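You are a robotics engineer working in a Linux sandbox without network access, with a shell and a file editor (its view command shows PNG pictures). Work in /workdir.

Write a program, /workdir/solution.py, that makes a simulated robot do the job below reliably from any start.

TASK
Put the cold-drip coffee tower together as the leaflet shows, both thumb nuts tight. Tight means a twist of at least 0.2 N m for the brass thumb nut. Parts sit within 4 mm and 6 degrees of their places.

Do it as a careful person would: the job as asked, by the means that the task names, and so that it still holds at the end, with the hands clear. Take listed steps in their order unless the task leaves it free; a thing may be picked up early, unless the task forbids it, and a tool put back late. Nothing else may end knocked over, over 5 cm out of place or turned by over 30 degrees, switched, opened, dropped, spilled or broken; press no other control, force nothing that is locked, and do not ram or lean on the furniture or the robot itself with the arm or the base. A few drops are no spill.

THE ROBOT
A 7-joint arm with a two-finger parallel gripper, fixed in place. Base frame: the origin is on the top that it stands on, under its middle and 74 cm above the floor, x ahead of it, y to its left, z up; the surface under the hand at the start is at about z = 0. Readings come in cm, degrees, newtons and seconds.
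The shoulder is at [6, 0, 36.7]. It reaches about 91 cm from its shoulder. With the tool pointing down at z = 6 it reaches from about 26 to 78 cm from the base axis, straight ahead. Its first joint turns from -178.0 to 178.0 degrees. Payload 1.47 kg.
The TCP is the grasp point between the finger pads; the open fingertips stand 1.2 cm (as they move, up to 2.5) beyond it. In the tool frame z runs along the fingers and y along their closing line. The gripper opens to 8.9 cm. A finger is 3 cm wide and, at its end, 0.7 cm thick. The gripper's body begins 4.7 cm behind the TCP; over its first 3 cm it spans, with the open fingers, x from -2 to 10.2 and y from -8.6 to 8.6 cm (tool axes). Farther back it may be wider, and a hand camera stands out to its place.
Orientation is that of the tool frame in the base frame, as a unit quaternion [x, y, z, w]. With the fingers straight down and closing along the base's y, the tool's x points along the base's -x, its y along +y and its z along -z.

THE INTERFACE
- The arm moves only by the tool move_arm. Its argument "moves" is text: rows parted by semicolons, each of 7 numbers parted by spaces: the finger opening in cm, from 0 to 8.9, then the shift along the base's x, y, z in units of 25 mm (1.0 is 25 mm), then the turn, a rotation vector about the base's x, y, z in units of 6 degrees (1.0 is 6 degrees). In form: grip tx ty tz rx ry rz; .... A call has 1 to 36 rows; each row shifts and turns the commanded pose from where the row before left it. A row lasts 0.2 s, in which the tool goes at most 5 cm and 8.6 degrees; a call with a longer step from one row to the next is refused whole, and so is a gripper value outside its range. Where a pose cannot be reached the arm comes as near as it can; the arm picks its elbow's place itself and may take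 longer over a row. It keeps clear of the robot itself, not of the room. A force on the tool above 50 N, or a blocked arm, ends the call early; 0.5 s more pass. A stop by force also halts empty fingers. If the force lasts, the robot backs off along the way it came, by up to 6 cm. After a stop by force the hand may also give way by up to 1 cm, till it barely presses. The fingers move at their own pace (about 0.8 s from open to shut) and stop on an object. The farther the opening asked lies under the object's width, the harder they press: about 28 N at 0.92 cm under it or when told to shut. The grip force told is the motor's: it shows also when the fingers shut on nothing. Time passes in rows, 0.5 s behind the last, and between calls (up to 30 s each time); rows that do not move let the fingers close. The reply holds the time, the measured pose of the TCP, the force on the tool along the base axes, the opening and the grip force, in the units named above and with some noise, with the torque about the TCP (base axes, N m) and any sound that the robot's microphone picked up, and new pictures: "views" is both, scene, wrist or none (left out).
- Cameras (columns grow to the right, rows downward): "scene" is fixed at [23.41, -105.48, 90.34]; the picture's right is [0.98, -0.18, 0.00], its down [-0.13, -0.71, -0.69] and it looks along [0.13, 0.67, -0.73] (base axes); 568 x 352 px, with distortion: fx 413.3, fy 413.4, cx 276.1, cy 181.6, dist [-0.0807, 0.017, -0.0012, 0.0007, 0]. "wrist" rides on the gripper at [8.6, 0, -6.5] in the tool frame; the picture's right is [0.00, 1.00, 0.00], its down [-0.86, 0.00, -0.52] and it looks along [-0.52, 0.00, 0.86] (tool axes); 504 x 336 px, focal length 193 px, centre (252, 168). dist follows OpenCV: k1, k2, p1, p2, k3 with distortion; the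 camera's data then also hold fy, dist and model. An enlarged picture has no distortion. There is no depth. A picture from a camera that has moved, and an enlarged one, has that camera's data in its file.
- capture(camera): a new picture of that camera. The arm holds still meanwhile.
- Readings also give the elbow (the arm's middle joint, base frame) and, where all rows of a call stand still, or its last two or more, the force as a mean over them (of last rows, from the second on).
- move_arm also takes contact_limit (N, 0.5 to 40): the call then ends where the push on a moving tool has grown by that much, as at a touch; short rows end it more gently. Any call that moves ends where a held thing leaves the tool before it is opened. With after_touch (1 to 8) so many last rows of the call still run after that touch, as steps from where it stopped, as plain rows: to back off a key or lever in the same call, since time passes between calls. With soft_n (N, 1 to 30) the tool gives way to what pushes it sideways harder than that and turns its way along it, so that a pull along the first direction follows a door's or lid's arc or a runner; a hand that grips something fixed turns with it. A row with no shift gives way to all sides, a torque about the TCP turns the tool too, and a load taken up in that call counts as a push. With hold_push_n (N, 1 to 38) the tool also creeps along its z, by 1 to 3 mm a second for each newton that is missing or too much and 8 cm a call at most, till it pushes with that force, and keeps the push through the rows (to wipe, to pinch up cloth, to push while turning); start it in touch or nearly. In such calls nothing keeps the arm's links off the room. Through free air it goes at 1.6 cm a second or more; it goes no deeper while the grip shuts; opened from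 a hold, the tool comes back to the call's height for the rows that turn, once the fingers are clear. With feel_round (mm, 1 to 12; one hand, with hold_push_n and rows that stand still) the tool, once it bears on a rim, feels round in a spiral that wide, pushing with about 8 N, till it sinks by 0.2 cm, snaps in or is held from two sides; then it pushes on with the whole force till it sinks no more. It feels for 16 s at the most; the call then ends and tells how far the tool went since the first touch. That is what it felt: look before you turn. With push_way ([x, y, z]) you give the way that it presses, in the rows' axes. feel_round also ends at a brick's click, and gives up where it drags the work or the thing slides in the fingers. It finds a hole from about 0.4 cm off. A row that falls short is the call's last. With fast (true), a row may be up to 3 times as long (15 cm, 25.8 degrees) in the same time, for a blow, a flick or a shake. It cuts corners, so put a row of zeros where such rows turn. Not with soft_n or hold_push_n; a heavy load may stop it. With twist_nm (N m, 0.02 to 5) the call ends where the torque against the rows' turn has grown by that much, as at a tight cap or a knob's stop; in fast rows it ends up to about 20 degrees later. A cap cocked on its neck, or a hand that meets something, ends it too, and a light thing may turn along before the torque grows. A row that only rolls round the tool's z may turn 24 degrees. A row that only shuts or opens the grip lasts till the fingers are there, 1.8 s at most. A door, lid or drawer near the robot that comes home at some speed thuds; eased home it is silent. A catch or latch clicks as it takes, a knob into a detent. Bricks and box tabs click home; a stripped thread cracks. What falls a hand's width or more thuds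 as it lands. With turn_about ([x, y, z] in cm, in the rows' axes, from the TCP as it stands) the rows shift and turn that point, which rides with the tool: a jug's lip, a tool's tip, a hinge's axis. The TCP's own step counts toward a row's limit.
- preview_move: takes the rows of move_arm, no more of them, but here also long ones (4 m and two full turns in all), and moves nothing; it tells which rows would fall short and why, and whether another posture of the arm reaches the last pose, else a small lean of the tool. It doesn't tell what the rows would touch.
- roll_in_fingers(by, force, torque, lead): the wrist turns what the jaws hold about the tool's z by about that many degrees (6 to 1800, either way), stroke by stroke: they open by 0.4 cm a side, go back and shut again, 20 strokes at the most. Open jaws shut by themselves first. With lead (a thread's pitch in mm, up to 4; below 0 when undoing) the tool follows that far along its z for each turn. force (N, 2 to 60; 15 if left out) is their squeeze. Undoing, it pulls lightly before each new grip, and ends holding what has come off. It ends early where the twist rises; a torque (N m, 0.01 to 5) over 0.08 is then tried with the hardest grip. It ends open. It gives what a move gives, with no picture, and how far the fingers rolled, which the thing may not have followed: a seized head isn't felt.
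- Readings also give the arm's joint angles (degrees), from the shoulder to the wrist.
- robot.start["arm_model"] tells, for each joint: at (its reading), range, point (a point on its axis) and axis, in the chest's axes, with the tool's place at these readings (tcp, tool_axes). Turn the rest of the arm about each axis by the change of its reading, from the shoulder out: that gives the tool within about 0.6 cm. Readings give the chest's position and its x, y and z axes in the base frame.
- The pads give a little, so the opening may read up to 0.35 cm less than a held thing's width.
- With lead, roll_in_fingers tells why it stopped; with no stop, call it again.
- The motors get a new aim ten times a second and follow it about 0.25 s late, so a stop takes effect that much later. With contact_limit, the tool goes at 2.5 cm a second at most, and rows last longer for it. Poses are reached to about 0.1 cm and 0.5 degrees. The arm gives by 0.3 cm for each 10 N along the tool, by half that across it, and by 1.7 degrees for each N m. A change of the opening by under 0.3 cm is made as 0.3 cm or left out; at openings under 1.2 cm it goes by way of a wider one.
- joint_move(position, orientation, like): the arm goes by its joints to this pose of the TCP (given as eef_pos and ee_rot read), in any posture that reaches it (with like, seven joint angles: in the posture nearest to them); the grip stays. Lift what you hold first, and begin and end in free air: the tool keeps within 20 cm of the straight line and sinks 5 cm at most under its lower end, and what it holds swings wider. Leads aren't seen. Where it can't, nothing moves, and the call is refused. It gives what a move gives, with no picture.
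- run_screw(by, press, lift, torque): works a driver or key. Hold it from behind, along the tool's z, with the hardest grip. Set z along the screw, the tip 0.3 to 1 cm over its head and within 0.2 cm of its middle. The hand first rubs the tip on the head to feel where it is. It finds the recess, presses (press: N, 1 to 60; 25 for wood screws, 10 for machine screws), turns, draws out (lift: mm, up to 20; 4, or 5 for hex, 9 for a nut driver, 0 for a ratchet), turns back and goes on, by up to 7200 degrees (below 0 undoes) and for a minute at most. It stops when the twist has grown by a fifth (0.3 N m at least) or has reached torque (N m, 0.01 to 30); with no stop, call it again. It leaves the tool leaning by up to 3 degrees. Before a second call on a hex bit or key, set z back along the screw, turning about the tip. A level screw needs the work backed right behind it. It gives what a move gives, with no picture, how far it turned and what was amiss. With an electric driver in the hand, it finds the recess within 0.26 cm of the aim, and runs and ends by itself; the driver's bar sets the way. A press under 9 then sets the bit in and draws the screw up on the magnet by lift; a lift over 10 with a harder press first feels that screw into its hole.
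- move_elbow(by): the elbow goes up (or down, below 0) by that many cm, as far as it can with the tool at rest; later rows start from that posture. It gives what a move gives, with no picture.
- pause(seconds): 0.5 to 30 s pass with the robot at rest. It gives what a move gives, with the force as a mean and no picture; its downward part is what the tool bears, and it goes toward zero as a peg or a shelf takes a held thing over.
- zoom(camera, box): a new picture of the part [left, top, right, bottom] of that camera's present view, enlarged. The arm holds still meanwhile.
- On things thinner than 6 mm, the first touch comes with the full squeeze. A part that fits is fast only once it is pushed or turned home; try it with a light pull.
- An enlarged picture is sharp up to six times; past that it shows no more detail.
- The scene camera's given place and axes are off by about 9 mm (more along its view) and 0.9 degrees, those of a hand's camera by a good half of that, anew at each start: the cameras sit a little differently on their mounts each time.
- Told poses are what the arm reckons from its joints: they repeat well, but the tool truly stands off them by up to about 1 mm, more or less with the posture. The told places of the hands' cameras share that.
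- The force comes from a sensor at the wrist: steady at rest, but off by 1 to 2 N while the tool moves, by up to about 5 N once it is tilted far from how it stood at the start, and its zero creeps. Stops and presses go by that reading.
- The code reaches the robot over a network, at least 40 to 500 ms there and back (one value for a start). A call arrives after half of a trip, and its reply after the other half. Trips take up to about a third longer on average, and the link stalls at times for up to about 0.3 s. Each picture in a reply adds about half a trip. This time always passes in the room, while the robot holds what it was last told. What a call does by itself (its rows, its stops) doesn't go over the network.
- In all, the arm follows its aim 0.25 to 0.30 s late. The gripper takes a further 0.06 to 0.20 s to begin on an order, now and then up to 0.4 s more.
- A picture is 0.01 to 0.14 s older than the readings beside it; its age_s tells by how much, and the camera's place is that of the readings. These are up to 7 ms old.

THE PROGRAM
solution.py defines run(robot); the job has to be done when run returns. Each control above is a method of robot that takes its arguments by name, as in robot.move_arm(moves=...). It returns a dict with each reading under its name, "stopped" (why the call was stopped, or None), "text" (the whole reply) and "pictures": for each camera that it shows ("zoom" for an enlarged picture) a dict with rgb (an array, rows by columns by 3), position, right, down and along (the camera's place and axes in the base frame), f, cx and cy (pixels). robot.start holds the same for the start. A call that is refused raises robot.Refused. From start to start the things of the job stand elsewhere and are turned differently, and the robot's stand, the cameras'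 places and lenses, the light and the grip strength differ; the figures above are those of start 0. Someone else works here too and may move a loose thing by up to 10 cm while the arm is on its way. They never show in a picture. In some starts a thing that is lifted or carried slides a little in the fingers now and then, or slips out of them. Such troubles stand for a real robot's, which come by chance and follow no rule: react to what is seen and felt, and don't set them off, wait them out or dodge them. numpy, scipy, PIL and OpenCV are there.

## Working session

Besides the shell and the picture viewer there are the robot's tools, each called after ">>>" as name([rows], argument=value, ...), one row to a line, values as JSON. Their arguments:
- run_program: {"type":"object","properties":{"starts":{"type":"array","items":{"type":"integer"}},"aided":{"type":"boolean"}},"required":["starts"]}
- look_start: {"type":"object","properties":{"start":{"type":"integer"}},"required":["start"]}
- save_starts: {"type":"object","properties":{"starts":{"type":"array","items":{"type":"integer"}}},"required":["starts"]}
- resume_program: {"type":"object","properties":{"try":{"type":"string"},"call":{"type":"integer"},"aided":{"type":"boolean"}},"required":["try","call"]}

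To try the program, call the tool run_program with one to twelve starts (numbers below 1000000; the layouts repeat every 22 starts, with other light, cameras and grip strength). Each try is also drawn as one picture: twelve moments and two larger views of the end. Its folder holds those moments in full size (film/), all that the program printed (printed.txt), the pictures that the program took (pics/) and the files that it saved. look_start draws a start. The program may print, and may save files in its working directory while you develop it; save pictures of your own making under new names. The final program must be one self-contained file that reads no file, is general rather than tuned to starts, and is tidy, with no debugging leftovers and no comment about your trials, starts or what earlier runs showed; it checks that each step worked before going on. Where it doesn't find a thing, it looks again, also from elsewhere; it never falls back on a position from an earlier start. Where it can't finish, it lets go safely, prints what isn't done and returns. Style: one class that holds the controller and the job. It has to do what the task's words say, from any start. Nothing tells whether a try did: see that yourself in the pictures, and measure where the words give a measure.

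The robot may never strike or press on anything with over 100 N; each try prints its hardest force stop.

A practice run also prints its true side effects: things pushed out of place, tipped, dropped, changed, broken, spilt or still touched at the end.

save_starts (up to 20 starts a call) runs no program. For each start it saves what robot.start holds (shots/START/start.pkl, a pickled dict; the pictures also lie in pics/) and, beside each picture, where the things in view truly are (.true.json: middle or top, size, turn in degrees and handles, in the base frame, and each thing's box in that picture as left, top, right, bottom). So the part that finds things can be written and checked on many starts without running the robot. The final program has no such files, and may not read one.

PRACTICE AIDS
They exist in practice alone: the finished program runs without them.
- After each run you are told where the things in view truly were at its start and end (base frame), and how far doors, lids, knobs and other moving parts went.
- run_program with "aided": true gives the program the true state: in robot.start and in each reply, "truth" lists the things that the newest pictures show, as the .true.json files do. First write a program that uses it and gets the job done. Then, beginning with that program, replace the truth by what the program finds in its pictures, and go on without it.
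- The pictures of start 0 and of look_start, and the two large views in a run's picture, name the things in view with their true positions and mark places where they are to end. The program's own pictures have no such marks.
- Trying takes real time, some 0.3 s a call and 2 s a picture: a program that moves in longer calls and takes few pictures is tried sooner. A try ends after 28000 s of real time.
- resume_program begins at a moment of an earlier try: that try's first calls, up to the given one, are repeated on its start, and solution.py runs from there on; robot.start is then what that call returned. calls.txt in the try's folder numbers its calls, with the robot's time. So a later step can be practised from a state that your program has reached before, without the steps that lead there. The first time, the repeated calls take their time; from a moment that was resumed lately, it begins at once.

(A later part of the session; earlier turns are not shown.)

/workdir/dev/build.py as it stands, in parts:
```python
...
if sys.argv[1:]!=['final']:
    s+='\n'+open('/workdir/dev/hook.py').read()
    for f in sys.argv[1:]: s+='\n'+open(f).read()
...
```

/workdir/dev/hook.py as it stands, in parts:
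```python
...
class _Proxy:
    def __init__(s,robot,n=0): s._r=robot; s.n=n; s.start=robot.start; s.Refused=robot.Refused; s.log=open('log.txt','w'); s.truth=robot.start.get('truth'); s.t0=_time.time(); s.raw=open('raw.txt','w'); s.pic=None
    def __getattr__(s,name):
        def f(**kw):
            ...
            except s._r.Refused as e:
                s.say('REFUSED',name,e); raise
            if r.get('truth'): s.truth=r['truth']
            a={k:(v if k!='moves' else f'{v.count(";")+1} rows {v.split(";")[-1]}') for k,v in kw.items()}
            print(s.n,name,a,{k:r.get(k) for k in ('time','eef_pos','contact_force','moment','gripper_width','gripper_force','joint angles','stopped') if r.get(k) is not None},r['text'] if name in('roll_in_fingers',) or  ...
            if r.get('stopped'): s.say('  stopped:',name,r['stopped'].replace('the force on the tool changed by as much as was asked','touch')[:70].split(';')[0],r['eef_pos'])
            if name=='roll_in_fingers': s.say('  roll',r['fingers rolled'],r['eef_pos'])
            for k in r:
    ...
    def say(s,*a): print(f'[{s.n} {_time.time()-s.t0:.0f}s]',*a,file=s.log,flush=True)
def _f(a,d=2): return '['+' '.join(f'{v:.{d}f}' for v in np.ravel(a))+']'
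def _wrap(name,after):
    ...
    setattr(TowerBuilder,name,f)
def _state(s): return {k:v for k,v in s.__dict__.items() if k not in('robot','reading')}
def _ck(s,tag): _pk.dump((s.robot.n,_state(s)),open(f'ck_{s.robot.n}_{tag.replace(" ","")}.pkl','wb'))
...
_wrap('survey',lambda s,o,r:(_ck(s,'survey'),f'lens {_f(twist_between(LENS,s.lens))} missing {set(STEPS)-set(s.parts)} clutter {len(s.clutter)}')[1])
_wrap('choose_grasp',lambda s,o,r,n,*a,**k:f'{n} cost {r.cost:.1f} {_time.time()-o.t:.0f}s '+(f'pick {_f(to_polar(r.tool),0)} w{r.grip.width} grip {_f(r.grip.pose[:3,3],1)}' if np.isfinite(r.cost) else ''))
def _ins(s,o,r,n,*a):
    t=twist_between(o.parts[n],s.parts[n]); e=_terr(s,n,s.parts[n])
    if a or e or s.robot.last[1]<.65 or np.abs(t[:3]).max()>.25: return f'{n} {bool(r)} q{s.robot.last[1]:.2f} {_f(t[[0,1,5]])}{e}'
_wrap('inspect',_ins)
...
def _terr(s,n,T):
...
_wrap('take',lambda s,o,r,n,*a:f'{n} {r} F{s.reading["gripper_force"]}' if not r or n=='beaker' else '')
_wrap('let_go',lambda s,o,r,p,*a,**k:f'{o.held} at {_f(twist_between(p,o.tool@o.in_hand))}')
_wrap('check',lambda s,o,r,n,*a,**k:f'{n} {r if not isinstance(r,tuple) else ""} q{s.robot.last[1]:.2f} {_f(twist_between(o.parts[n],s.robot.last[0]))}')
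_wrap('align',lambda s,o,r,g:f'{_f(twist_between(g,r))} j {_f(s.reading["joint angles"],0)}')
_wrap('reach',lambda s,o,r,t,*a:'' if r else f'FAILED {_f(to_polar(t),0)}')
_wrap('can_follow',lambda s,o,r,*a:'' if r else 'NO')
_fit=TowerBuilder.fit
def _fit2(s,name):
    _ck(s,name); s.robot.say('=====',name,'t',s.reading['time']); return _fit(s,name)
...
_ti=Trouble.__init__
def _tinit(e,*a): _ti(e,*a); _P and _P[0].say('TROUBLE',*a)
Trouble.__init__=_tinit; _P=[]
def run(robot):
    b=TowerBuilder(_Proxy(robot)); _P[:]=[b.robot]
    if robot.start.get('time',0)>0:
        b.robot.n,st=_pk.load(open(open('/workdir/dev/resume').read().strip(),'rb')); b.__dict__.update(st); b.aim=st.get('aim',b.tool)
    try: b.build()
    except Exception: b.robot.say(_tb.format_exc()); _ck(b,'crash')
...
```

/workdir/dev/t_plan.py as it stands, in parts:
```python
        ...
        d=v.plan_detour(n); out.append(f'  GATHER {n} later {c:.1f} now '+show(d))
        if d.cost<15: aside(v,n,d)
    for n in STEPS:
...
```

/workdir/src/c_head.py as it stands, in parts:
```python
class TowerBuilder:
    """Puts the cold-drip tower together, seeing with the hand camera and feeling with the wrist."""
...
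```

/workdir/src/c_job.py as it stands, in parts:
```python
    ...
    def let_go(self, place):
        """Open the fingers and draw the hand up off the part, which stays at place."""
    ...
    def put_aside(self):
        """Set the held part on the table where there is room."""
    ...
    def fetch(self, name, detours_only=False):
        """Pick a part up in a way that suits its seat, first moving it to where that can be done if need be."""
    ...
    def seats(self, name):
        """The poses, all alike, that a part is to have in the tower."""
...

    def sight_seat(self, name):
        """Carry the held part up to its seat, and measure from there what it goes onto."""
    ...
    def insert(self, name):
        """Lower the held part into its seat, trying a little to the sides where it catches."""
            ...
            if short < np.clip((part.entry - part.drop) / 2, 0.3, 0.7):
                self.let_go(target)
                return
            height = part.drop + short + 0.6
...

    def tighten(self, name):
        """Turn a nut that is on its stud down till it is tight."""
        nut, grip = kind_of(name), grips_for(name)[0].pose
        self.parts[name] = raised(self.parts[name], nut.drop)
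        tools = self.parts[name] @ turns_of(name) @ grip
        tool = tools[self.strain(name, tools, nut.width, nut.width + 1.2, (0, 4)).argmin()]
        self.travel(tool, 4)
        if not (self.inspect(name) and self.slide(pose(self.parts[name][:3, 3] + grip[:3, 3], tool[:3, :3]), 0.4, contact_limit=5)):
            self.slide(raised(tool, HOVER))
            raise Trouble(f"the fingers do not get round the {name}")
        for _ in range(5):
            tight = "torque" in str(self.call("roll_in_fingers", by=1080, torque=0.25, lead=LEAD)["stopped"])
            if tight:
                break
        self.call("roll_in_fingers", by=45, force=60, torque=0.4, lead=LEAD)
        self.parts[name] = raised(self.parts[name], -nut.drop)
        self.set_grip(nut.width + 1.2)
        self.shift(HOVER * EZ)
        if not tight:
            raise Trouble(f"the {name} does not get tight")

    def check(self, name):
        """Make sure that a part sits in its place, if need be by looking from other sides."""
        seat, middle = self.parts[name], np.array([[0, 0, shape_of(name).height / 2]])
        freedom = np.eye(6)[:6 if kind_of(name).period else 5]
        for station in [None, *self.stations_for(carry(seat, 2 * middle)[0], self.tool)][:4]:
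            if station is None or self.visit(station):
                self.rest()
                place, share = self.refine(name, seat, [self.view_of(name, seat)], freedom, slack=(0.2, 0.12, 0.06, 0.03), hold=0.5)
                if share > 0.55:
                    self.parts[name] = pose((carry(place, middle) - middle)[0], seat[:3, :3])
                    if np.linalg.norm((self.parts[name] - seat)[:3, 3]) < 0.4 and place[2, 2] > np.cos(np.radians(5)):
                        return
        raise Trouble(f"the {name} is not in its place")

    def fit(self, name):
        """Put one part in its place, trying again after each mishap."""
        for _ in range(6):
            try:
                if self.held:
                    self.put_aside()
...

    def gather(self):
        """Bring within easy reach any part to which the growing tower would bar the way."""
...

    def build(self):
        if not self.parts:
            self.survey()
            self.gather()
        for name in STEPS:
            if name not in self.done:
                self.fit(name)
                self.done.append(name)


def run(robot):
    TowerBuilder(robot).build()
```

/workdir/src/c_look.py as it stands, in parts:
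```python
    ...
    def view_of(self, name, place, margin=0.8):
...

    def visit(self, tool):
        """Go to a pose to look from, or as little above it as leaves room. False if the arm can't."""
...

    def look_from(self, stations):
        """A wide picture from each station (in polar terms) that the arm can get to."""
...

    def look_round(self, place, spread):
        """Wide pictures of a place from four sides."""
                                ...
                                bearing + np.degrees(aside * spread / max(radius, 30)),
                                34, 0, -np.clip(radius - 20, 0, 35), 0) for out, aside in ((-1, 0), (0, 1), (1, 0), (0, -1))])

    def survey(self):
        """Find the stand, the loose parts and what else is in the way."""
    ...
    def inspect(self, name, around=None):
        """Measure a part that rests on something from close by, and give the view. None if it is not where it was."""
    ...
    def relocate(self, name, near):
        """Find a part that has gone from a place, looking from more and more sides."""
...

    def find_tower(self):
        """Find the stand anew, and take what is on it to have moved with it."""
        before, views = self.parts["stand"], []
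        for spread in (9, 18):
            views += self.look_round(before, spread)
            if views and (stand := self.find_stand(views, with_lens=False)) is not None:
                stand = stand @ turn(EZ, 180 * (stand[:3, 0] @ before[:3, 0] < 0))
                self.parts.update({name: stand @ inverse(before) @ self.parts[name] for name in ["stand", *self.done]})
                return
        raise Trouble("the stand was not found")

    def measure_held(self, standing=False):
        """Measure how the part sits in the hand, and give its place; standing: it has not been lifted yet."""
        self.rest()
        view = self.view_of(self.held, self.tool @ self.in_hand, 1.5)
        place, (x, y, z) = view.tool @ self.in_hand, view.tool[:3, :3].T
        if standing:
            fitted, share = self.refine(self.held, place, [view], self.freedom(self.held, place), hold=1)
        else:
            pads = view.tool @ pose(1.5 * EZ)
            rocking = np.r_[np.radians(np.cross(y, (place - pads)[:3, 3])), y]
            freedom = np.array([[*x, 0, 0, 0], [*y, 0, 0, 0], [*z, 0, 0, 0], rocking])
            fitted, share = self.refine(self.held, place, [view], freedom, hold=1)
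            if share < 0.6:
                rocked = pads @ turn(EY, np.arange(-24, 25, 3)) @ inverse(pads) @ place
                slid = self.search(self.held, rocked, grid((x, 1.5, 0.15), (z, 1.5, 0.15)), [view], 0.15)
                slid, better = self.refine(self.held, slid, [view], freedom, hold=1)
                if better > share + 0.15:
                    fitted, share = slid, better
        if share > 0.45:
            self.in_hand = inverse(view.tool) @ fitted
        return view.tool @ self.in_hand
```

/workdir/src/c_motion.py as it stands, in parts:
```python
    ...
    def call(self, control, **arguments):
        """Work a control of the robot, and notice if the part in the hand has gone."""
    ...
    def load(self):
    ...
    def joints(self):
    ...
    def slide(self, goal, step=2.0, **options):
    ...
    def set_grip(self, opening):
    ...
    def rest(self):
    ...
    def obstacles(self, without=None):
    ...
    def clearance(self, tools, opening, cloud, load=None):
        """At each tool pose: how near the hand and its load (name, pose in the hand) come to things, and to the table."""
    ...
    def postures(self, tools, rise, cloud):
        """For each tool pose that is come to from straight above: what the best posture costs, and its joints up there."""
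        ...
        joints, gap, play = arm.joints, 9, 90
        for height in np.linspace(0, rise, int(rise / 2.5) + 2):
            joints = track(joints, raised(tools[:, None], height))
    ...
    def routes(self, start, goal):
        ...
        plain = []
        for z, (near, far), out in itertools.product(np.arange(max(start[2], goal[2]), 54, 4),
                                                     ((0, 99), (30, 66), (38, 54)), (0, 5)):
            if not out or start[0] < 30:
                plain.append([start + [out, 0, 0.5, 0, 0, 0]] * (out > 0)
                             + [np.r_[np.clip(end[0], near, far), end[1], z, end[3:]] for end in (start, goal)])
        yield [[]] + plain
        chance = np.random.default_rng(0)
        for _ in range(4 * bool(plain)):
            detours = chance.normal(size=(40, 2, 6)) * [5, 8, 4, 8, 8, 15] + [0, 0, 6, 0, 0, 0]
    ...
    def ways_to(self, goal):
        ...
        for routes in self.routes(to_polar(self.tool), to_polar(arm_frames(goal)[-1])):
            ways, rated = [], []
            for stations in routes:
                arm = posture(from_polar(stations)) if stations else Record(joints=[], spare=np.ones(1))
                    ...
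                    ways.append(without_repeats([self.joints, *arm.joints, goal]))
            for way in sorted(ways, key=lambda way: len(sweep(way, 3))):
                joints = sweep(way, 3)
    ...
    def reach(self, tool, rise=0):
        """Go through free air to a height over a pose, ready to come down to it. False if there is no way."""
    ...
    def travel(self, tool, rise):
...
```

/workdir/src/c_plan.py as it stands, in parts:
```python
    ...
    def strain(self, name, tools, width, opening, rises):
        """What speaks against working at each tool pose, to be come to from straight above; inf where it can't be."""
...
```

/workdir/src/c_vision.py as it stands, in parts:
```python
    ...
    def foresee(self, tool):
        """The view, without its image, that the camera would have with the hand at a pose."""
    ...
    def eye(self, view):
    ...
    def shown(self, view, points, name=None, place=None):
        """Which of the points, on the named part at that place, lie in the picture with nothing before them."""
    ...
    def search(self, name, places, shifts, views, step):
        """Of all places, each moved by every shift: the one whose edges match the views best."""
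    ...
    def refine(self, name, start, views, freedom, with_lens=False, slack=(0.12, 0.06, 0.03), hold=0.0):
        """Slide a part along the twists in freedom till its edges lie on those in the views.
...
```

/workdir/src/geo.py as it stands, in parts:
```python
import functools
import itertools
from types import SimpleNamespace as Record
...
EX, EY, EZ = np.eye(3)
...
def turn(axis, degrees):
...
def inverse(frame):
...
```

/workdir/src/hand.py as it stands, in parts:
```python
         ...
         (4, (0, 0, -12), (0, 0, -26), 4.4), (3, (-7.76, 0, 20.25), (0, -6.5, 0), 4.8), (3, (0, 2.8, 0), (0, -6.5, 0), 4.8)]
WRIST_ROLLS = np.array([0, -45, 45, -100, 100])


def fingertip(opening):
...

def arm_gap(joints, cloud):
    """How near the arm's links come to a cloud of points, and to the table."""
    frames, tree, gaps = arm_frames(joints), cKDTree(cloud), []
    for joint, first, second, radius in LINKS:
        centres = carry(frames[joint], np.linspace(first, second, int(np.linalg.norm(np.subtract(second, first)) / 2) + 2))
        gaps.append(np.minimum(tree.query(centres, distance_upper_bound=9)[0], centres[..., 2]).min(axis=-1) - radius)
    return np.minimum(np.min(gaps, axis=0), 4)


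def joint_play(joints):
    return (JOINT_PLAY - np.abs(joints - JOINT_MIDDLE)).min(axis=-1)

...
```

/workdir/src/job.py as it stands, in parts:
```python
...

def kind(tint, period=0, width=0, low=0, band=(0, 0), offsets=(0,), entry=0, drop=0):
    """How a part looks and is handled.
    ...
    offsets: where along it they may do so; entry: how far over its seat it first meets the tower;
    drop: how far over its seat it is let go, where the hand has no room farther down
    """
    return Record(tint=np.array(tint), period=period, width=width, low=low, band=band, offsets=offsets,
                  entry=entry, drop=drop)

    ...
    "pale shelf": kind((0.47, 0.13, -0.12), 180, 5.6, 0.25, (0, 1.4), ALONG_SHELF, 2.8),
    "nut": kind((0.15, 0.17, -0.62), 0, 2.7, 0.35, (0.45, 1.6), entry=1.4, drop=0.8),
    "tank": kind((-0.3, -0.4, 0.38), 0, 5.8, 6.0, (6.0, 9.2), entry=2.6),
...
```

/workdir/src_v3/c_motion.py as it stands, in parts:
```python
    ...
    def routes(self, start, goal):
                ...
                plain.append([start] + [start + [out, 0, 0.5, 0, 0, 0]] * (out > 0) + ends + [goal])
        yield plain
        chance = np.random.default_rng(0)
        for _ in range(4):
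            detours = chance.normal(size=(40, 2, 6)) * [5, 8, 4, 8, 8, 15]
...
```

>>> run_program(starts=[12])

```text
start 12: the program ran to its end; ended at 119 s after 106 calls; force stops 0; side effects: none; picture: runs/023_start12/film.png
truly, at the start (base frame, cm): coffee tower stand middle [10.4, -28.1, 12.1], turned 6.0 degrees; clear beaker middle [37.0, -28.5, 3.4], turned -97.0 degrees; dark shelf middle [14.5, -58.4, 0.7], turned 71.0 degrees; amber grounds cup middle [18.3, -42.6, 3.7], turned -176.0 degrees; coffee filter middle [27.8, -52.3, 3.0], turned 62.0 degrees; pale shelf middle [26.5, -21.4, 0.7], turned -91.0 degrees; blue water tank middle [31.0, -6.5, 4.6], turned -91.0 degrees; wooden tank lid middle [27.4, 10.2, 1.0], turned -151.0 degrees; brass drip valve middle [35.6, -14.7, 0.7], turned 70.0 degrees; brass thumb nut middle [34.3, -20.9, 0.8], turned -37.0 degrees; brass thumb nut middle [33.8, -40.5, 0.8], turned -78.0 degrees
truly, at the end (base frame, cm): coffee tower stand middle [10.4, -28.1, 12.1], turned 6.0 degrees; clear beaker middle [37.0, -28.5, 3.4], turned -97.0 degrees; dark shelf middle [14.5, -58.4, 0.7], turned 71.0 degrees; amber grounds cup middle [18.3, -42.6, 3.7], turned -176.0 degrees; coffee filter middle [27.8, -52.3, 3.0], turned 62.0 degrees; pale shelf middle [26.5, -21.4, 0.7], turned -91.0 degrees; blue water tank middle [31.0, -6.5, 4.6], turned -91.0 degrees; wooden tank lid middle [27.4, 10.2, 1.0], turned -151.0 degrees; brass drip valve middle [35.6, -14.7, 0.7], turned 70.0 degrees; brass thumb nut middle [34.3, -20.9, 0.8], turned -37.0 degrees; brass thumb nut middle [33.8, -40.5, 0.8], turned -78.0 degrees; wooden valve holder middle [39.5, -2.0, 2.0], turned 95.0 degrees
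free r28 b-20 42:ok 38:ok 36:ok 34:ok 33:ok 32:ok 31:ok 30:ok 29:ok 28:ok 26:ok 24:ok 22:ok 20:ok 18:ok
stand spin0 42:REF 38:REF 36:REF 34:REF 33:REF 32:REF 31:REF 30:REF 29:ok 28:ok
stand spin90 42:REF 38:REF 36:REF 34:REF 33:REF 32:ok 31:REF 30:REF 29:ok 28:ok
stand spin120 42:REF 38:REF 36:REF 34:REF 33:REF 32:ok 31:ok 30:ok 29:ok 28:ok
stand spin-120 42:REF 38:REF 36:REF 34:REF 33:REF 32:REF 31:REF 30:ok 29:ok 28:ok
table 30:ok 20:ok 12:ok 10:ok 8:ok 7:ok 6:ok 5:ok 4:ok 3:ok 2.5:ok
beaker top6.8 30:ok 20:ok 16:ok 14:ok 13:ok 12:ok 11:ok 10:ok 9:ok
lean30 r37 b-20 46:ok 42:ok 38:ok 36:ok 34:ok 32:ok 30:ok 28:ok 26:ok 24:ok 22:ok 20:ok
```

View /workdir/runs/023_start12/film.png

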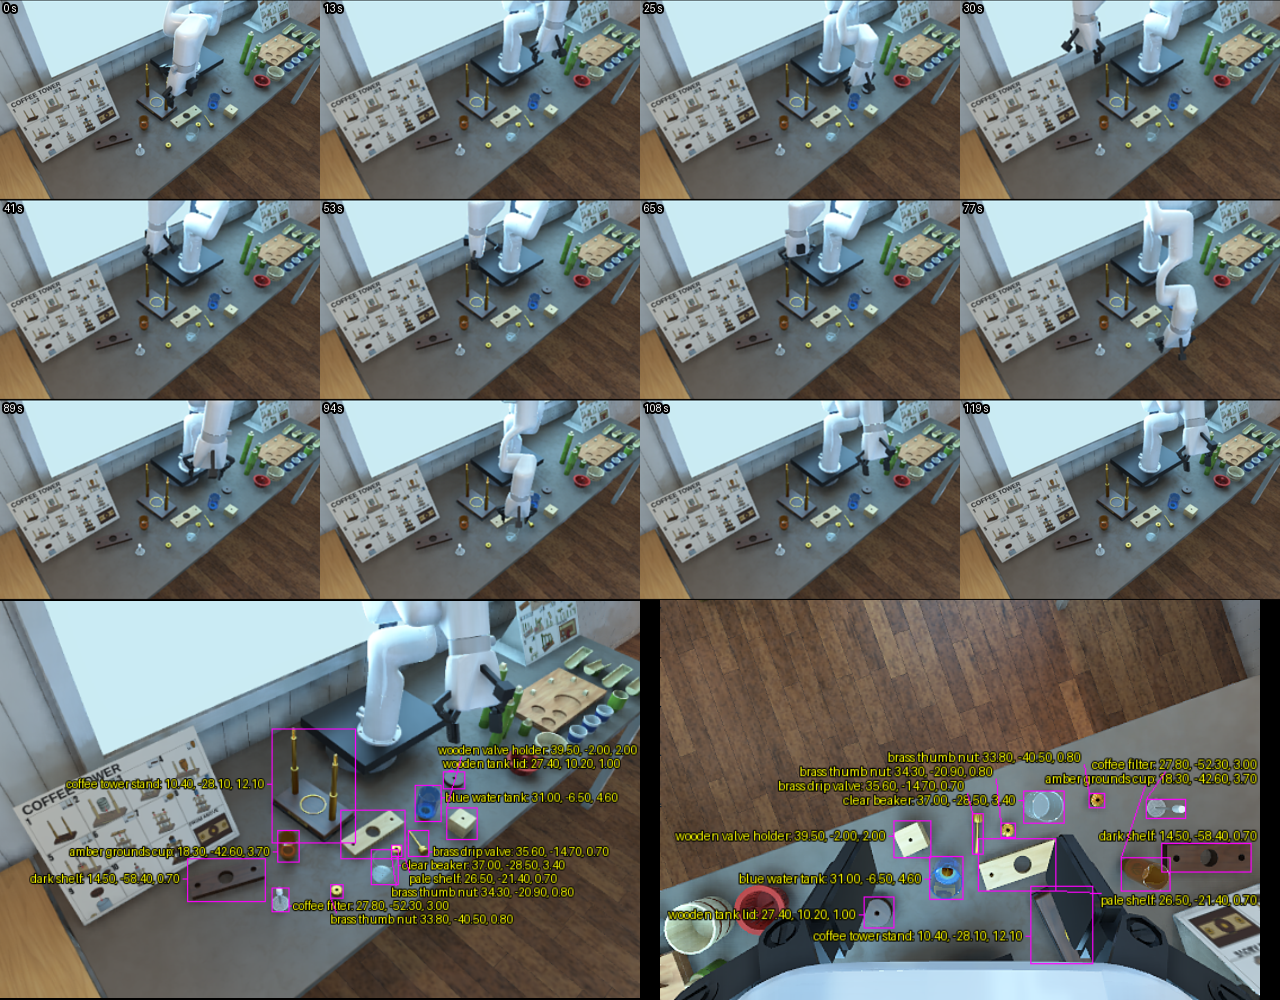

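```bash
cd /workdir && grep -n -B2 -A3 "OWN_BODY =" src_v3/*.py | cut -c1-220; python3 - <<'E'
import pickle
s=pickle.load(open('/workdir/shots/12/start.pkl','rb'))
print({k:v for k,v in s.items() if k not in('pictures','text','truth')})
E
```

```text
src_v3/job.py-49-     (60, -5, 0, 90), (76, 5, 40, 0), (62, 15, 0, -90)],
src_v3/job.py-50-)
src_v3/job.py:51:OWN_BODY = np.concatenate([skin([(0, 7, 10, 13.6, 17.3)], 1.3) + 4.2 * EY,
src_v3/job.py-52-                           skin([(0, 0, 7, 11, 0), (6, 10, 28, 6.3, 0), (6, 28, 44, 10, 0)], 2.5),
src_v3/job.py-53-                           skin([(-10.5, 10, 70, 2.5, 0)], 2.5) + 17 * EY])
src_v3/job.py-54-
{'stopped': None, 'time': 0.0, 'eef_pos': [35.24, -37.77, 32.05], 'ee_rot': [0.0, 1.0, 0.001, -0.001], 'contact_force': [0.0, 0.0, 0.0], 'moment': [0.0, 0.0, 0.0], 'gripper_width': 8.88, 'gripper_force': 0.0, 'joint angles': [-52.3, 2.0, 0.1, 115.7, 0.0, 62.4, 127.8], 'elbow': [9.8, -5.0, 65.8], 'chest position': [0.01, 0.0, 36.7], 'chest axes': [[1.0, -0.0004, 0.0], [0.0004, 1.0, 0.0], [0.0, 0.0, 1.0]], 'arm_model': {'at': [-52.29, 2.03, 0.06, 115.66, -0.01, 62.41, 127.76], 'range': [[-175.0, 175.0], [-116.0, 118.0], [-175.0, 175.0], [-3.0, 181.0], [-175.0, 175.0], [-95.0, 178.0], [-175.0, 175.0]], 'point': [[6.0, 0.0, 0.0], [6.0, 0.0, 0.0], [6.63, -0.82, 29.29], [9.85, -4.97, 29.1], [30.63, -31.79, 20.05], [30.63, -31.79, 20.05], [35.28, -37.78, 10.33]], 'axis': [[0.0, 0.0, 1.0], [0.7911, 0.6117, 0.0], [0.0217, -0.028, 0.9994], [0.7904, 0.6126, 0.0], [0.5424, -0.6999, -0.4647], [0.7904, 0.6126, -0.0001], [-0.0012, 0.0014, -1.0]], 'slides': [False, False, False, False, False, False, False], 'tcp': [35.26, -37.76, -4.65], 'tool_axes': [[-1.0, -0.0004, 0.0012], [-0.0004, 1.0, 0.0014], [-0.0012, 0.0014, -1.0]]}}
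```

View /workdir/start0/pics/000_scene.png

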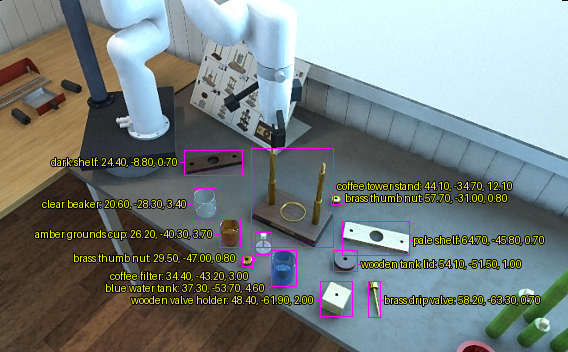

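```bash
cd /workdir && cat > dev/t_pole.py <<'E'
import sys,re; sys.path.insert(0,'/workdir/dev')
from vt import *
POLE=skin([(-10.5, 10, 90, 2.5, 0)], 0.7) + 17 * EY
def P(x,y,z,spin=0,lean=0):
    r,be=to_polar(pose([x,y,0]))[:2]; return [r,be,z,0,-lean,spin]
for p in [P(10.4,-28.1,z) for z in [46,42,38,36,34,33,32,31,30,29,28,24]]+[[37,-63,34,-3,-30,-6],[37,-63,36,-3,-30,-6]]:
    j=posture(from_polar(p)[None]).joints
    print(np.round(p),j.round(),arm_gap(j,POLE).round(2), arm_frames(j[0])[3][:3,3].round(1))
for run in ('022_start2','022_start12'):
  js=[]
  for l in open(f'runs/{run}/raw.txt'):
    m=re.search(r"'joint angles': \[([^\]]*)\]",l)
    if m: j=np.array([[float(x) for x in m.group(1).split(',')]]); js.append((arm_gap(j,POLE)[0].round(2),l.split()[1],j[0].round()))
  for x in sorted(js,key=lambda x:x[0])[:8]: print(run,*x)
E
python3 dev/t_pole.py
```

```text
[ 28. -81.  46.   0.   0.   0.] [[-81. -37.   0. 128.  -0.  89.   0.]] [1.97] [ 3.9 13.3 63.2]
[ 28. -81.  42.   0.   0.   0.] [[-81. -38.   0. 135.  -0.  83.   0.]] [1.62] [ 3.8 13.9 62.9]
[ 28. -81.  38.   0.   0.   0.] [[-81. -39.   0. 142.  -0.  77.   0.]] [1.49] [ 3.8 14.1 62.8]
[ 28. -81.  36.   0.   0.   0.] [[-81. -39.   0. 145.  -0.  74.   0.]] [1.53] [ 3.8 14.  62.9]
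[ 28. -81.  34.   0.   0.   0.] [[-81. -38.   0. 148.  -0.  70.   0.]] [1.65] [ 3.8 13.8 63. ]
[ 28. -81.  33.   0.   0.   0.] [[-81. -38.   0. 149.  -0.  68.   0.]] [1.75] [ 3.9 13.7 63. ]
[ 28. -81.  32.   0.   0.   0.] [[-81. -38.   0. 151.  -0.  67.   0.]] [1.86] [ 3.9 13.5 63.1]
[ 28. -81.  31.   0.   0.   0.] [[-81. -37.   0. 152.  -0.  65.   0.]] [1.99] [ 3.9 13.3 63.3]
[ 28. -81.  30.   0.   0.   0.] [[-81. -36.   0. 154.  -0.  63.   0.]] [2.17] [ 4.  13.  63.4]
[ 28. -81.  29.   0.   0.   0.] [[-81. -36.  -0. 155.  -0.  61.   0.]] [2.38] [ 4.  12.7 63.5]
[ 28. -81.  28.   0.   0.   0.] [[-81. -35.  -0. 156.  -0.  59.   0.]] [2.64] [ 4.1 12.3 63.7]
[ 28. -81.  24.   0.   0.   0.] [[-81. -31.   0. 160.  -0.  50.   0.]] [4.] [ 4.4 10.4 64.6]
[ 37 -63  34  -3 -30  -6] [[-63. -41.   1. 162.  -5.  30.  11.]] [0.09] [-0.8 13.8 62.2]
[ 37 -63  36  -3 -30  -6] [[-63. -43.   1. 159.  -5.  34.  10.]] [-0.56] [-1.2 14.3 61.8]
022_start2 4.0 move_arm [-45.  -9.  16. 114.   2.  74. 150.]
022_start2 4.0 move_arm [-39.  -8.  10. 114.   2.  74.  75.]
022_start2 4.0 move_arm [-33.  -8.   5. 114.   1.  74.  -1.]
022_start2 4.0 joint_move [ -8. -27.  -0. 137.  -0.  60.   0.]
022_start2 4.0 pause [ -8. -27.  -0. 137.   0.  60.   0.]
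022_start2 4.0 joint_move [-22. -13.   0. 125.   0.  58.   0.]
022_start2 4.0 pause [-22. -13.   0. 125.   0.  58.   0.]
022_start2 4.0 joint_move [-35. -28.  -1. 137.  -0.  60.   0.]
022_start12 2.05 joint_move [-79. -36.  -2. 138.  -1.  77.   1.]
022_start12 2.17 joint_move [ -81.  -37.    0.  152.    0.   65. -120.]
022_start12 2.17 pause [ -81.  -37.    0.  152.    0.   65. -120.]
022_start12 2.17 move_arm [ -81.  -37.    0.  152.    0.   65. -120.]
022_start12 2.24 joint_move [-82. -35.  -4. 177.   5.  47.  -7.]
022_start12 2.32 joint_move [-80. -35.  -1. 120.  -1.  95.   1.]
022_start12 2.48 joint_move [-80. -35.  -0. 120.  -0.  95. 120.]
022_start12 2.52 joint_move [-84. -37.   2. 128.   1.  89.  -1.]
```

```bash
cd /workdir && python3 - <<'E'
def sub(p,a,b):
    s=open(p).read(); assert s.count(a)==1,(p,a,s.count(a)); open(p,'w').write(s.replace(a,b))
def between(p,a,b,new):
    s=open(p).read(); i=s.index(a); j=s.index(b,i) if b else len(s); open(p,'w').write(s[:i]+new+s[j:])
H='src/hand.py'
sub(H,"WRIST_ROLLS = np.array([0, -45, 45, -100, 100])\n","WRIST_ROLLS = np.array([0, -45, 45, -100, 100])\nMAST = np.array([-10.5, 17, 0])  # the pole on the robot's plate\n")
between(H,"def arm_gap","def joint_play",'''def arm_gap(joints, cloud):
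    """How near the arm's links come to a cloud of points, to the table, and to the berth that the robot gives its mast."""
    frames, tree, gaps = arm_frames(joints), cKDTree(cloud), []
    for joint, first, second, radius in LINKS:
        centres = carry(frames[joint], np.linspace(first, second, int(np.linalg.norm(np.subtract(second, first)) / 2) + 2))
        gaps.append(np.minimum(tree.query(centres, distance_upper_bound=9)[0], centres[..., 2]).min(axis=-1) - radius)
        gaps.append(3 * (np.linalg.norm((centres - MAST)[..., :2], axis=-1).min(axis=-1) - radius - 4.9))
    return np.minimum(np.min(gaps, axis=0), 4)


''')
J='src/job.py'
sub(J,"skin([(-10.5, 10, 70, 2.5, 0)], 2.5) + 17 * EY])","skin([(0, 10, 70, 2.5, 0)], 2.5) + MAST])")
sub(J,"entry=0, drop=0):","entry=0, drop=0, thread=0):")
sub(J,"    drop: how far over its seat it is let go, where the hand has no room farther down\n","    drop: how far over its seat it is let go, where the hand has no room farther down;\n    thread: how far over its seat it stays till it is screwed down\n")
sub(J,"entry=entry, drop=drop)","entry=entry, drop=drop, thread=thread)")
sub(J,"entry=1.4, drop=0.8)","entry=1.4, drop=0.8, thread=0.8)")
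M='src/c_motion.py'
sub(M,"        yield [[]] + plain\n        chance = np.random.default_rng(0)\n        for _ in range(4 * bool(plain)):","        yield plain\n        chance = np.random.default_rng(0)\n        for _ in range(4):")
sub(M,"np.arange(max(start[2], goal[2]), 54, 4),","max(start[2], goal[2]) + np.arange(0, 45, 4),")
sub(M,"            if not out or start[0] < 30:\n","            if z < max(54, start[2] + 1, goal[2] + 1) and (not out or start[0] < 30):\n")
between(M,"            ways, rated = [], []\n","            for way in sorted(ways",'''            cost, joints = self.postures(from_polar(np.concatenate(routes)), 0, cloud)
            ways, rated = [[self.joints, goal]], []
            for own in np.split(np.arange(len(cost)), np.cumsum([len(route) for route in routes])[:-1]):
                if np.isfinite(cost[own]).all():
                    ways.append(without_repeats([self.joints, *joints[own], goal]))
''')
sub(M,"        for height in np.linspace(0, rise, int(rise / 2.5) + 2):","        for height in np.linspace(0, rise, int(np.ceil(rise / 2.5)) + 1):")
L='src/c_look.py'
between(L,"    def visit(self","    def look_from",'''    def with_room(self, tool):
        """Poses at and over the given one at which the hand stands well clear, the lowest first."""
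        tools = raised(tool, np.arange(0, 27, 2))
        gap = np.minimum(*self.clearance(tools, self.reading["gripper_width"], self.obstacles(), self.load))
        return tools[(gap > 2) & (posture(tools).spare > 0.5)]

    def visit(self, tool):
        """Go to a pose to look from, or as little above it as leaves room. False if the arm can't."""
        arrived = any(self.reach(free) for free in self.with_room(tool)[:4:3])
        self.rest()
        return arrived

    def stations_for(self, point, tool):
        """Poses beside the tool's, or else upright ones, from which the camera has a free view of a point; best first."""
        radius, bearing, height = to_polar(pose(point))[:3]
        rated = []
        for over in [tool, *from_polar([(radius, bearing, height + 9, 0, 0, spin) for spin in (0, 90, -90)])]:
            ahead, aside = over[:3, :2].T * [1, 1, 0]
            for shift, cost in ((-6 * ahead, 0), (10 * aside, 4), (-10 * aside, 4)):
                for station in self.with_room(pose(shift) @ over)[:1]:
                    view = self.foresee(station)
                    if self.shown(view, point + 0.3 * EZ + circle(6)).all():
                        rated.append((cost + np.linalg.norm(self.eye(view) - point) + 12 * (over is not tool), station))
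        return [station for _, station in sorted(rated, key=lambda pair: pair[0])[:4]]

''')
sub(L,'''    def look_round(self, place, spread):''','''    def look_round(self, place, spread, height=34):''')
sub(L,"                                34, 0, -np.clip","                                height, 0, -np.clip")
between(L,"    def find_tower(self)","    def measure_held",'''    def find_tower(self):
        """Find the tower anew by its topmost shelf or its stand, and take the rest to have moved along."""
        tower = {name: self.parts[name] for name in ["stand", *self.done]}
        top = [name for name in tower if kind_of(name).period][-1]
        views, loose = self.look_round(tower[top], 10, 46), {name: at for name, at in self.parts.items() if name not in tower}
        self.parts = dict(loose)
        place = self.search(top, nudge(tower[top], np.outer(np.arange(-40, 41, 4), LEVEL[2])),
                            grid((EX, 12, 0.5), (EY, 12, 0.5)), views, 0.5)
        place, share = self.refine(top, place, views, LEVEL, slack=(0.4, 0.2, 0.1))
        moved = place @ inverse(tower[top]) if share > 0.5 else np.eye(4)
        self.parts.update({name: moved @ at for name, at in tower.items()})

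    def review(self, name):
        """Measure in all directions a part that should be in the tower. False if it is not to be seen there."""
        seat, freedom = self.parts[name], np.eye(6)[:6 if kind_of(name).period else 5]
        for station in [None, *self.stations_for(carry(seat, [shape_of(name).height * EZ])[0], self.tool)[:3]]:
            if station is None or self.visit(station):
                self.rest()
                view = self.view_of(name, seat)
                place, share = self.refine(name, seat, [view], freedom, slack=(0.2, 0.12, 0.06, 0.03), hold=0.5)
                if share < 0.55:
                    view = self.view_of(name, raised(seat, kind_of(name).entry / 2), 1 + kind_of(name).entry / 2)
                    place = self.search(name, [seat], np.outer(np.arange(0, kind_of(name).entry + 0.3, 0.1), EZ), [view], 0.2)
                    place, share = self.refine(name, place, [view], freedom, slack=(0.4, 0.2, 0.12, 0.06, 0.03), hold=0.2)
                if share > 0.55:
                    self.parts[name] = place
                    if self.in_seat(name, kind_of(name).thread):
                        return True
        return self.parts[name] is not seat

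''')
between(L,"            if share < 0.6:\n                rocked","                slid, better",'''            if share < 0.65:
                view = self.view_of(self.held, raised(place, -1.3), 2.5)
                rocked = pads @ turn(EY, np.arange(-36, 37, 3)) @ inverse(pads) @ place
                slides = grid((x, 2, 0.15), (z, 2.4, 0.15)) - 1.3 * (EZ - y[2] * y)
                slid = self.search(self.held, rocked, slides, [view], 0.15)
''')
K='src/c_job.py'
sub(K,"    def sight_seat(self, name):",'''    def in_seat(self, name, rise=0):
        """Whether a part, as last measured, is in its seat or no more than rise over it."""
        middle = [shape_of(name).height / 2 * EZ]
        x, y, z = (carry(self.parts[name], middle) - carry(self.seats(name)[0], middle))[0]
        tilt = np.degrees(np.arccos(min(self.parts[name][2, 2], 1)))
        return np.linalg.norm([x, y, z - np.clip(z, 0, rise)]) < 0.4 and tilt < 6 + 10 * rise

    def sight_seat(self, name):''')
sub(K,"                self.let_go(target)\n","                self.let_go(raised(target, part.thread))\n")
between(K,"    def tighten(self","    def gather(self)",'''    def tighten(self, name):
        """Turn a nut that is on its stud down, and tell whether it got tight."""
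        nut, grip, seat = kind_of(name), grips_for(name)[0].pose, self.seats(name)[0]
        self.parts[name] = pose([*self.parts[name][:2, 3], max(self.parts[name][2, 3], seat[2, 3])])
        tools = raised(self.seats(name), nut.thread) @ grip
        tool = tools[self.strain(name, tools, nut.width, nut.width + 1.2, (0, 4)).argmin()]
        self.set_grip(nut.width + 1.2)
        self.travel(tool, 4)
        tight = False
        if self.inspect(name) and self.slide(pose([*self.parts[name][:2, 3], tool[2, 3]], tool[:3, :3]), 0.4, contact_limit=5):
            tight = any("torque" in str(self.call("roll_in_fingers", by=1000, torque=0.23, lead=LEAD)["stopped"])
                        for _ in range(3))
            self.call("roll_in_fingers", by=45, force=60, torque=0.4, lead=LEAD)
            self.parts[name] = pose([*self.parts[name][:2, 3], seat[2, 3]])
            self.set_grip(nut.width + 1.2)
        self.shift(HOVER * EZ)
        return tight

    def check(self, name):
        """Tell whether a part that was put into the tower sits in its seat."""
        seat = self.parts[name]
        if not self.review(name):
            try:
                self.relocate(name, seat)
            except Trouble:
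                print(f"The {name} is hidden; it was felt to go home and lies nowhere else.")
                self.parts[name] = seat
        return self.in_seat(name)

    def recover(self, name):
        """Find a part that was not seen or has slipped away: in the tower if it was lost over its seat, or on the table."""
        near, seat = self.parts["stand"] if self.lost is None else self.lost, self.seats(name)[0]
        if np.linalg.norm((near - seat)[:2, 3]) < 2:
            self.parts[name] = seat
            self.shift(HOVER * EZ)
            if self.review(name):
                return
        self.relocate(name, near)

    def fit(self, name):
        """Put one part in its place, trying again after each mishap."""
        thread = kind_of(name).thread
        for _ in range(6):
            try:
                if self.held:
                    self.put_aside()
                if name not in self.parts:
                    self.recover(name)
                if not self.in_seat(name, thread):
                    self.fetch(name)
                    self.insert(name)
                tight = not thread or self.tighten(name)
                if self.check(name) and tight:
                    middle = shape_of(name).height / 2 * EZ
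                    self.parts[name] = pose([*carry(self.parts[name], [middle])[0, :2], self.seats(name)[0, 2, 3]],
                                            self.seats(name)[0, :3, :3])
                    return
                print(f"Trying again: the {name} is not home.")
            except Trouble as trouble:
                print(f"Trying again: {trouble}.")
        raise Trouble(f"the {name} could not be fitted")

''')
between(K,"    def build(self):",None,'''    def build(self):
        if not self.parts:
            self.survey()
            self.gather()
        for name in STEPS:
            if name not in self.done:
                self.fit(name)
                self.done.append(name)

    def withdraw(self):
        """Set down whatever is still in the hand, and take the hand well away from the work."""
        with contextlib.suppress(Trouble):
            if self.held:
                self.put_aside()
        with contextlib.suppress(Trouble):
            if self.held:
                self.shift(-self.aim[2, 3] * EZ, 0.4, contact_limit=4)
                self.let_go(self.tool @ self.in_hand)
            self.visit(raised(self.aim, 6))

    def work(self):
        try:
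            self.build()
        except Trouble as trouble:
            print(f"Giving up: {trouble}.")
        self.withdraw()
        left = [name for name in STEPS if name not in self.done]
        print(f"Not done: {', '.join(left)}." if left else "The tower is together and both nuts are tight.")


def run(robot):
    TowerBuilder(robot).work()
''')
sub('src/geo.py',"import functools\n","import contextlib\nimport functools\n")
D='dev/hook.py'
sub(D,"try: b.build()","try: b.work()")
between(D,"_wrap('check'","_wrap('align'","""_wrap('review',lambda s,o,r,n:f'{n} {r} q{s.robot.last[1]:.2f} {_f(twist_between(o.parts[n],s.parts[n]))}{_terr(s,n,s.parts[n])}' if not r or s.robot.last[1]<.7 or _terr(s,n,s.parts[n]) or np.abs(twist_between(o.parts[n],s.parts[n])/[1,1,1,15,15,15]).max()>.15 else '')
""")
sub(D,"_wrap('align',lambda s,o,r,g:f'{_f(twist_between(g,r))} j {_f(s.reading[\"joint angles\"],0)}')","_wrap('align',lambda s,o,r,g:f'{_f(twist_between(g,r))}' if np.abs(twist_between(g,r)/[1,1,3,8,8,8]).max()>.08 else '')")
sub(D,"s.say('REFUSED',name,e); raise","s.say('REFUSED',name,_f(kw.get('like',[]),0),'from',_f(s.j,0)); raise")
sub(D,"            if r.get('truth'): s.truth=r['truth']\n","            if r.get('truth'): s.truth=r['truth']\n            s.j=r.get('joint angles',getattr(s,'j',[]) if 'j' in s.__dict__ else [])\n")
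sub(D,"s.raw=open('raw.txt','w'); s.pic=None","s.raw=open('raw.txt','w'); s.pic=None; s.j=[]")
sub(D,"s.j=r.get('joint angles',getattr(s,'j',[]) if 'j' in s.__dict__ else [])","s.j=r.get('joint angles',s.j)")
sub(D,"if a or e or s.robot.last[1]<.65","if (a and s.robot.last[1]<.7) or e or s.robot.last[1]<.65")
sub(D,"_wrap('let_go',lambda s,o,r,p,*a,**k:f'{o.held} at {_f(twist_between(p,o.tool@o.in_hand))}')","_wrap('put_aside',lambda s,o,r:f'{o.held} at {_f(to_polar(s.parts[o.held])[:3],0)}')")
sub(D," if np.isfinite(r.cost) else ''))"," if np.isfinite(r.cost) else '') if r.cost>7 else '')")
sub(D,"if r.get('stopped'): s.say(","if r.get('stopped') and name!='roll_in_fingers' and not (kw.get('contact_limit')==3.5): s.say(")
sub(D,"s.say('  roll',r['fingers rolled'],r['eef_pos'])","s.say('  roll',r['fingers rolled'],r['eef_pos'][2],'torque' in str(r['stopped']))")
sub(D,"_fit=TowerBuilder.fit\n","""_ins0=TowerBuilder.insert
def _insert(s,name):
    n=[0]; al=s.align
    def a(g): n[0]+=1; return al(g)
    s.align=a
    try: return _ins0(s,name)
    finally:
        del s.align
        if n[0]>1: s.robot.say('insert tries',n[0])
TowerBuilder.insert=_insert
_fit=TowerBuilder.fit
""")
sub(D,"if k not in('robot','reading')}","if k not in('robot','reading','align')}")
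sub(D,"def _tinit(e,*a): _ti(e,*a); _P and _P[0].say('TROUBLE',*a)","def _tinit(e,*a): _ti(e,*a); _P and _P[0].say('TROUBLE',*a,_f(_P[1].tool[:3,3],0))")
sub(D,"_P[:]=[b.robot]","_P[:]=[b.robot,b]")
E
cat > dev/sum.sh <<'E'
#!/bin/bash
# sum.sh RUN [from-pattern]: the log without routine lines
for d in /workdir/runs/$1*; do echo "## $(basename $d)"; sed -n "/${2:-.}/,\$p" $d/log.txt | grep -v "^    \|Traceback\|^$" | sed -e 's/ -\?0\.00/ 0/g; s/^\[\([0-9]*\) [0-9]*s\]/\1/; s/move_arm stopped in //; s/===== /=/' | awk '{ if ($2 ~ /^=/ || $2=="roll") { printf "%s%s", ($2=="roll" ? $3 ($5=="True"?"T":"") : $1 $2 ($3=="t"?"":$3)), " "; nl=1 } else { if (nl) printf "\n"; nl=0; if ($2==last && ++rep>2) next; if ($2!=last) rep=0; last=$2; print substr($0,1,'${W:-130}') } }' | head -${N:-45}; done
E
python3 dev/build.py; python3 dev/undefined.py; sed -i 's/if d.cost<15: aside/if d.cost<c-5: aside/' dev/t_plan.py; time python3 dev/t_plan.py 0 2 12
```

```text
undefined set()
unused top {'run'}
unused methods set()
unknown self. set()
start 0 8 9 s
  GATHER valve later inf now 16.7 pick [79 -49 3 -9 -21 -55] w2.2 grip [-2.3 -0.0 8.4]
start 2 5 5 s
start 12 4 5 s
real	0m36.337s
user	0m44.996s
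sys	0m1.110s
```

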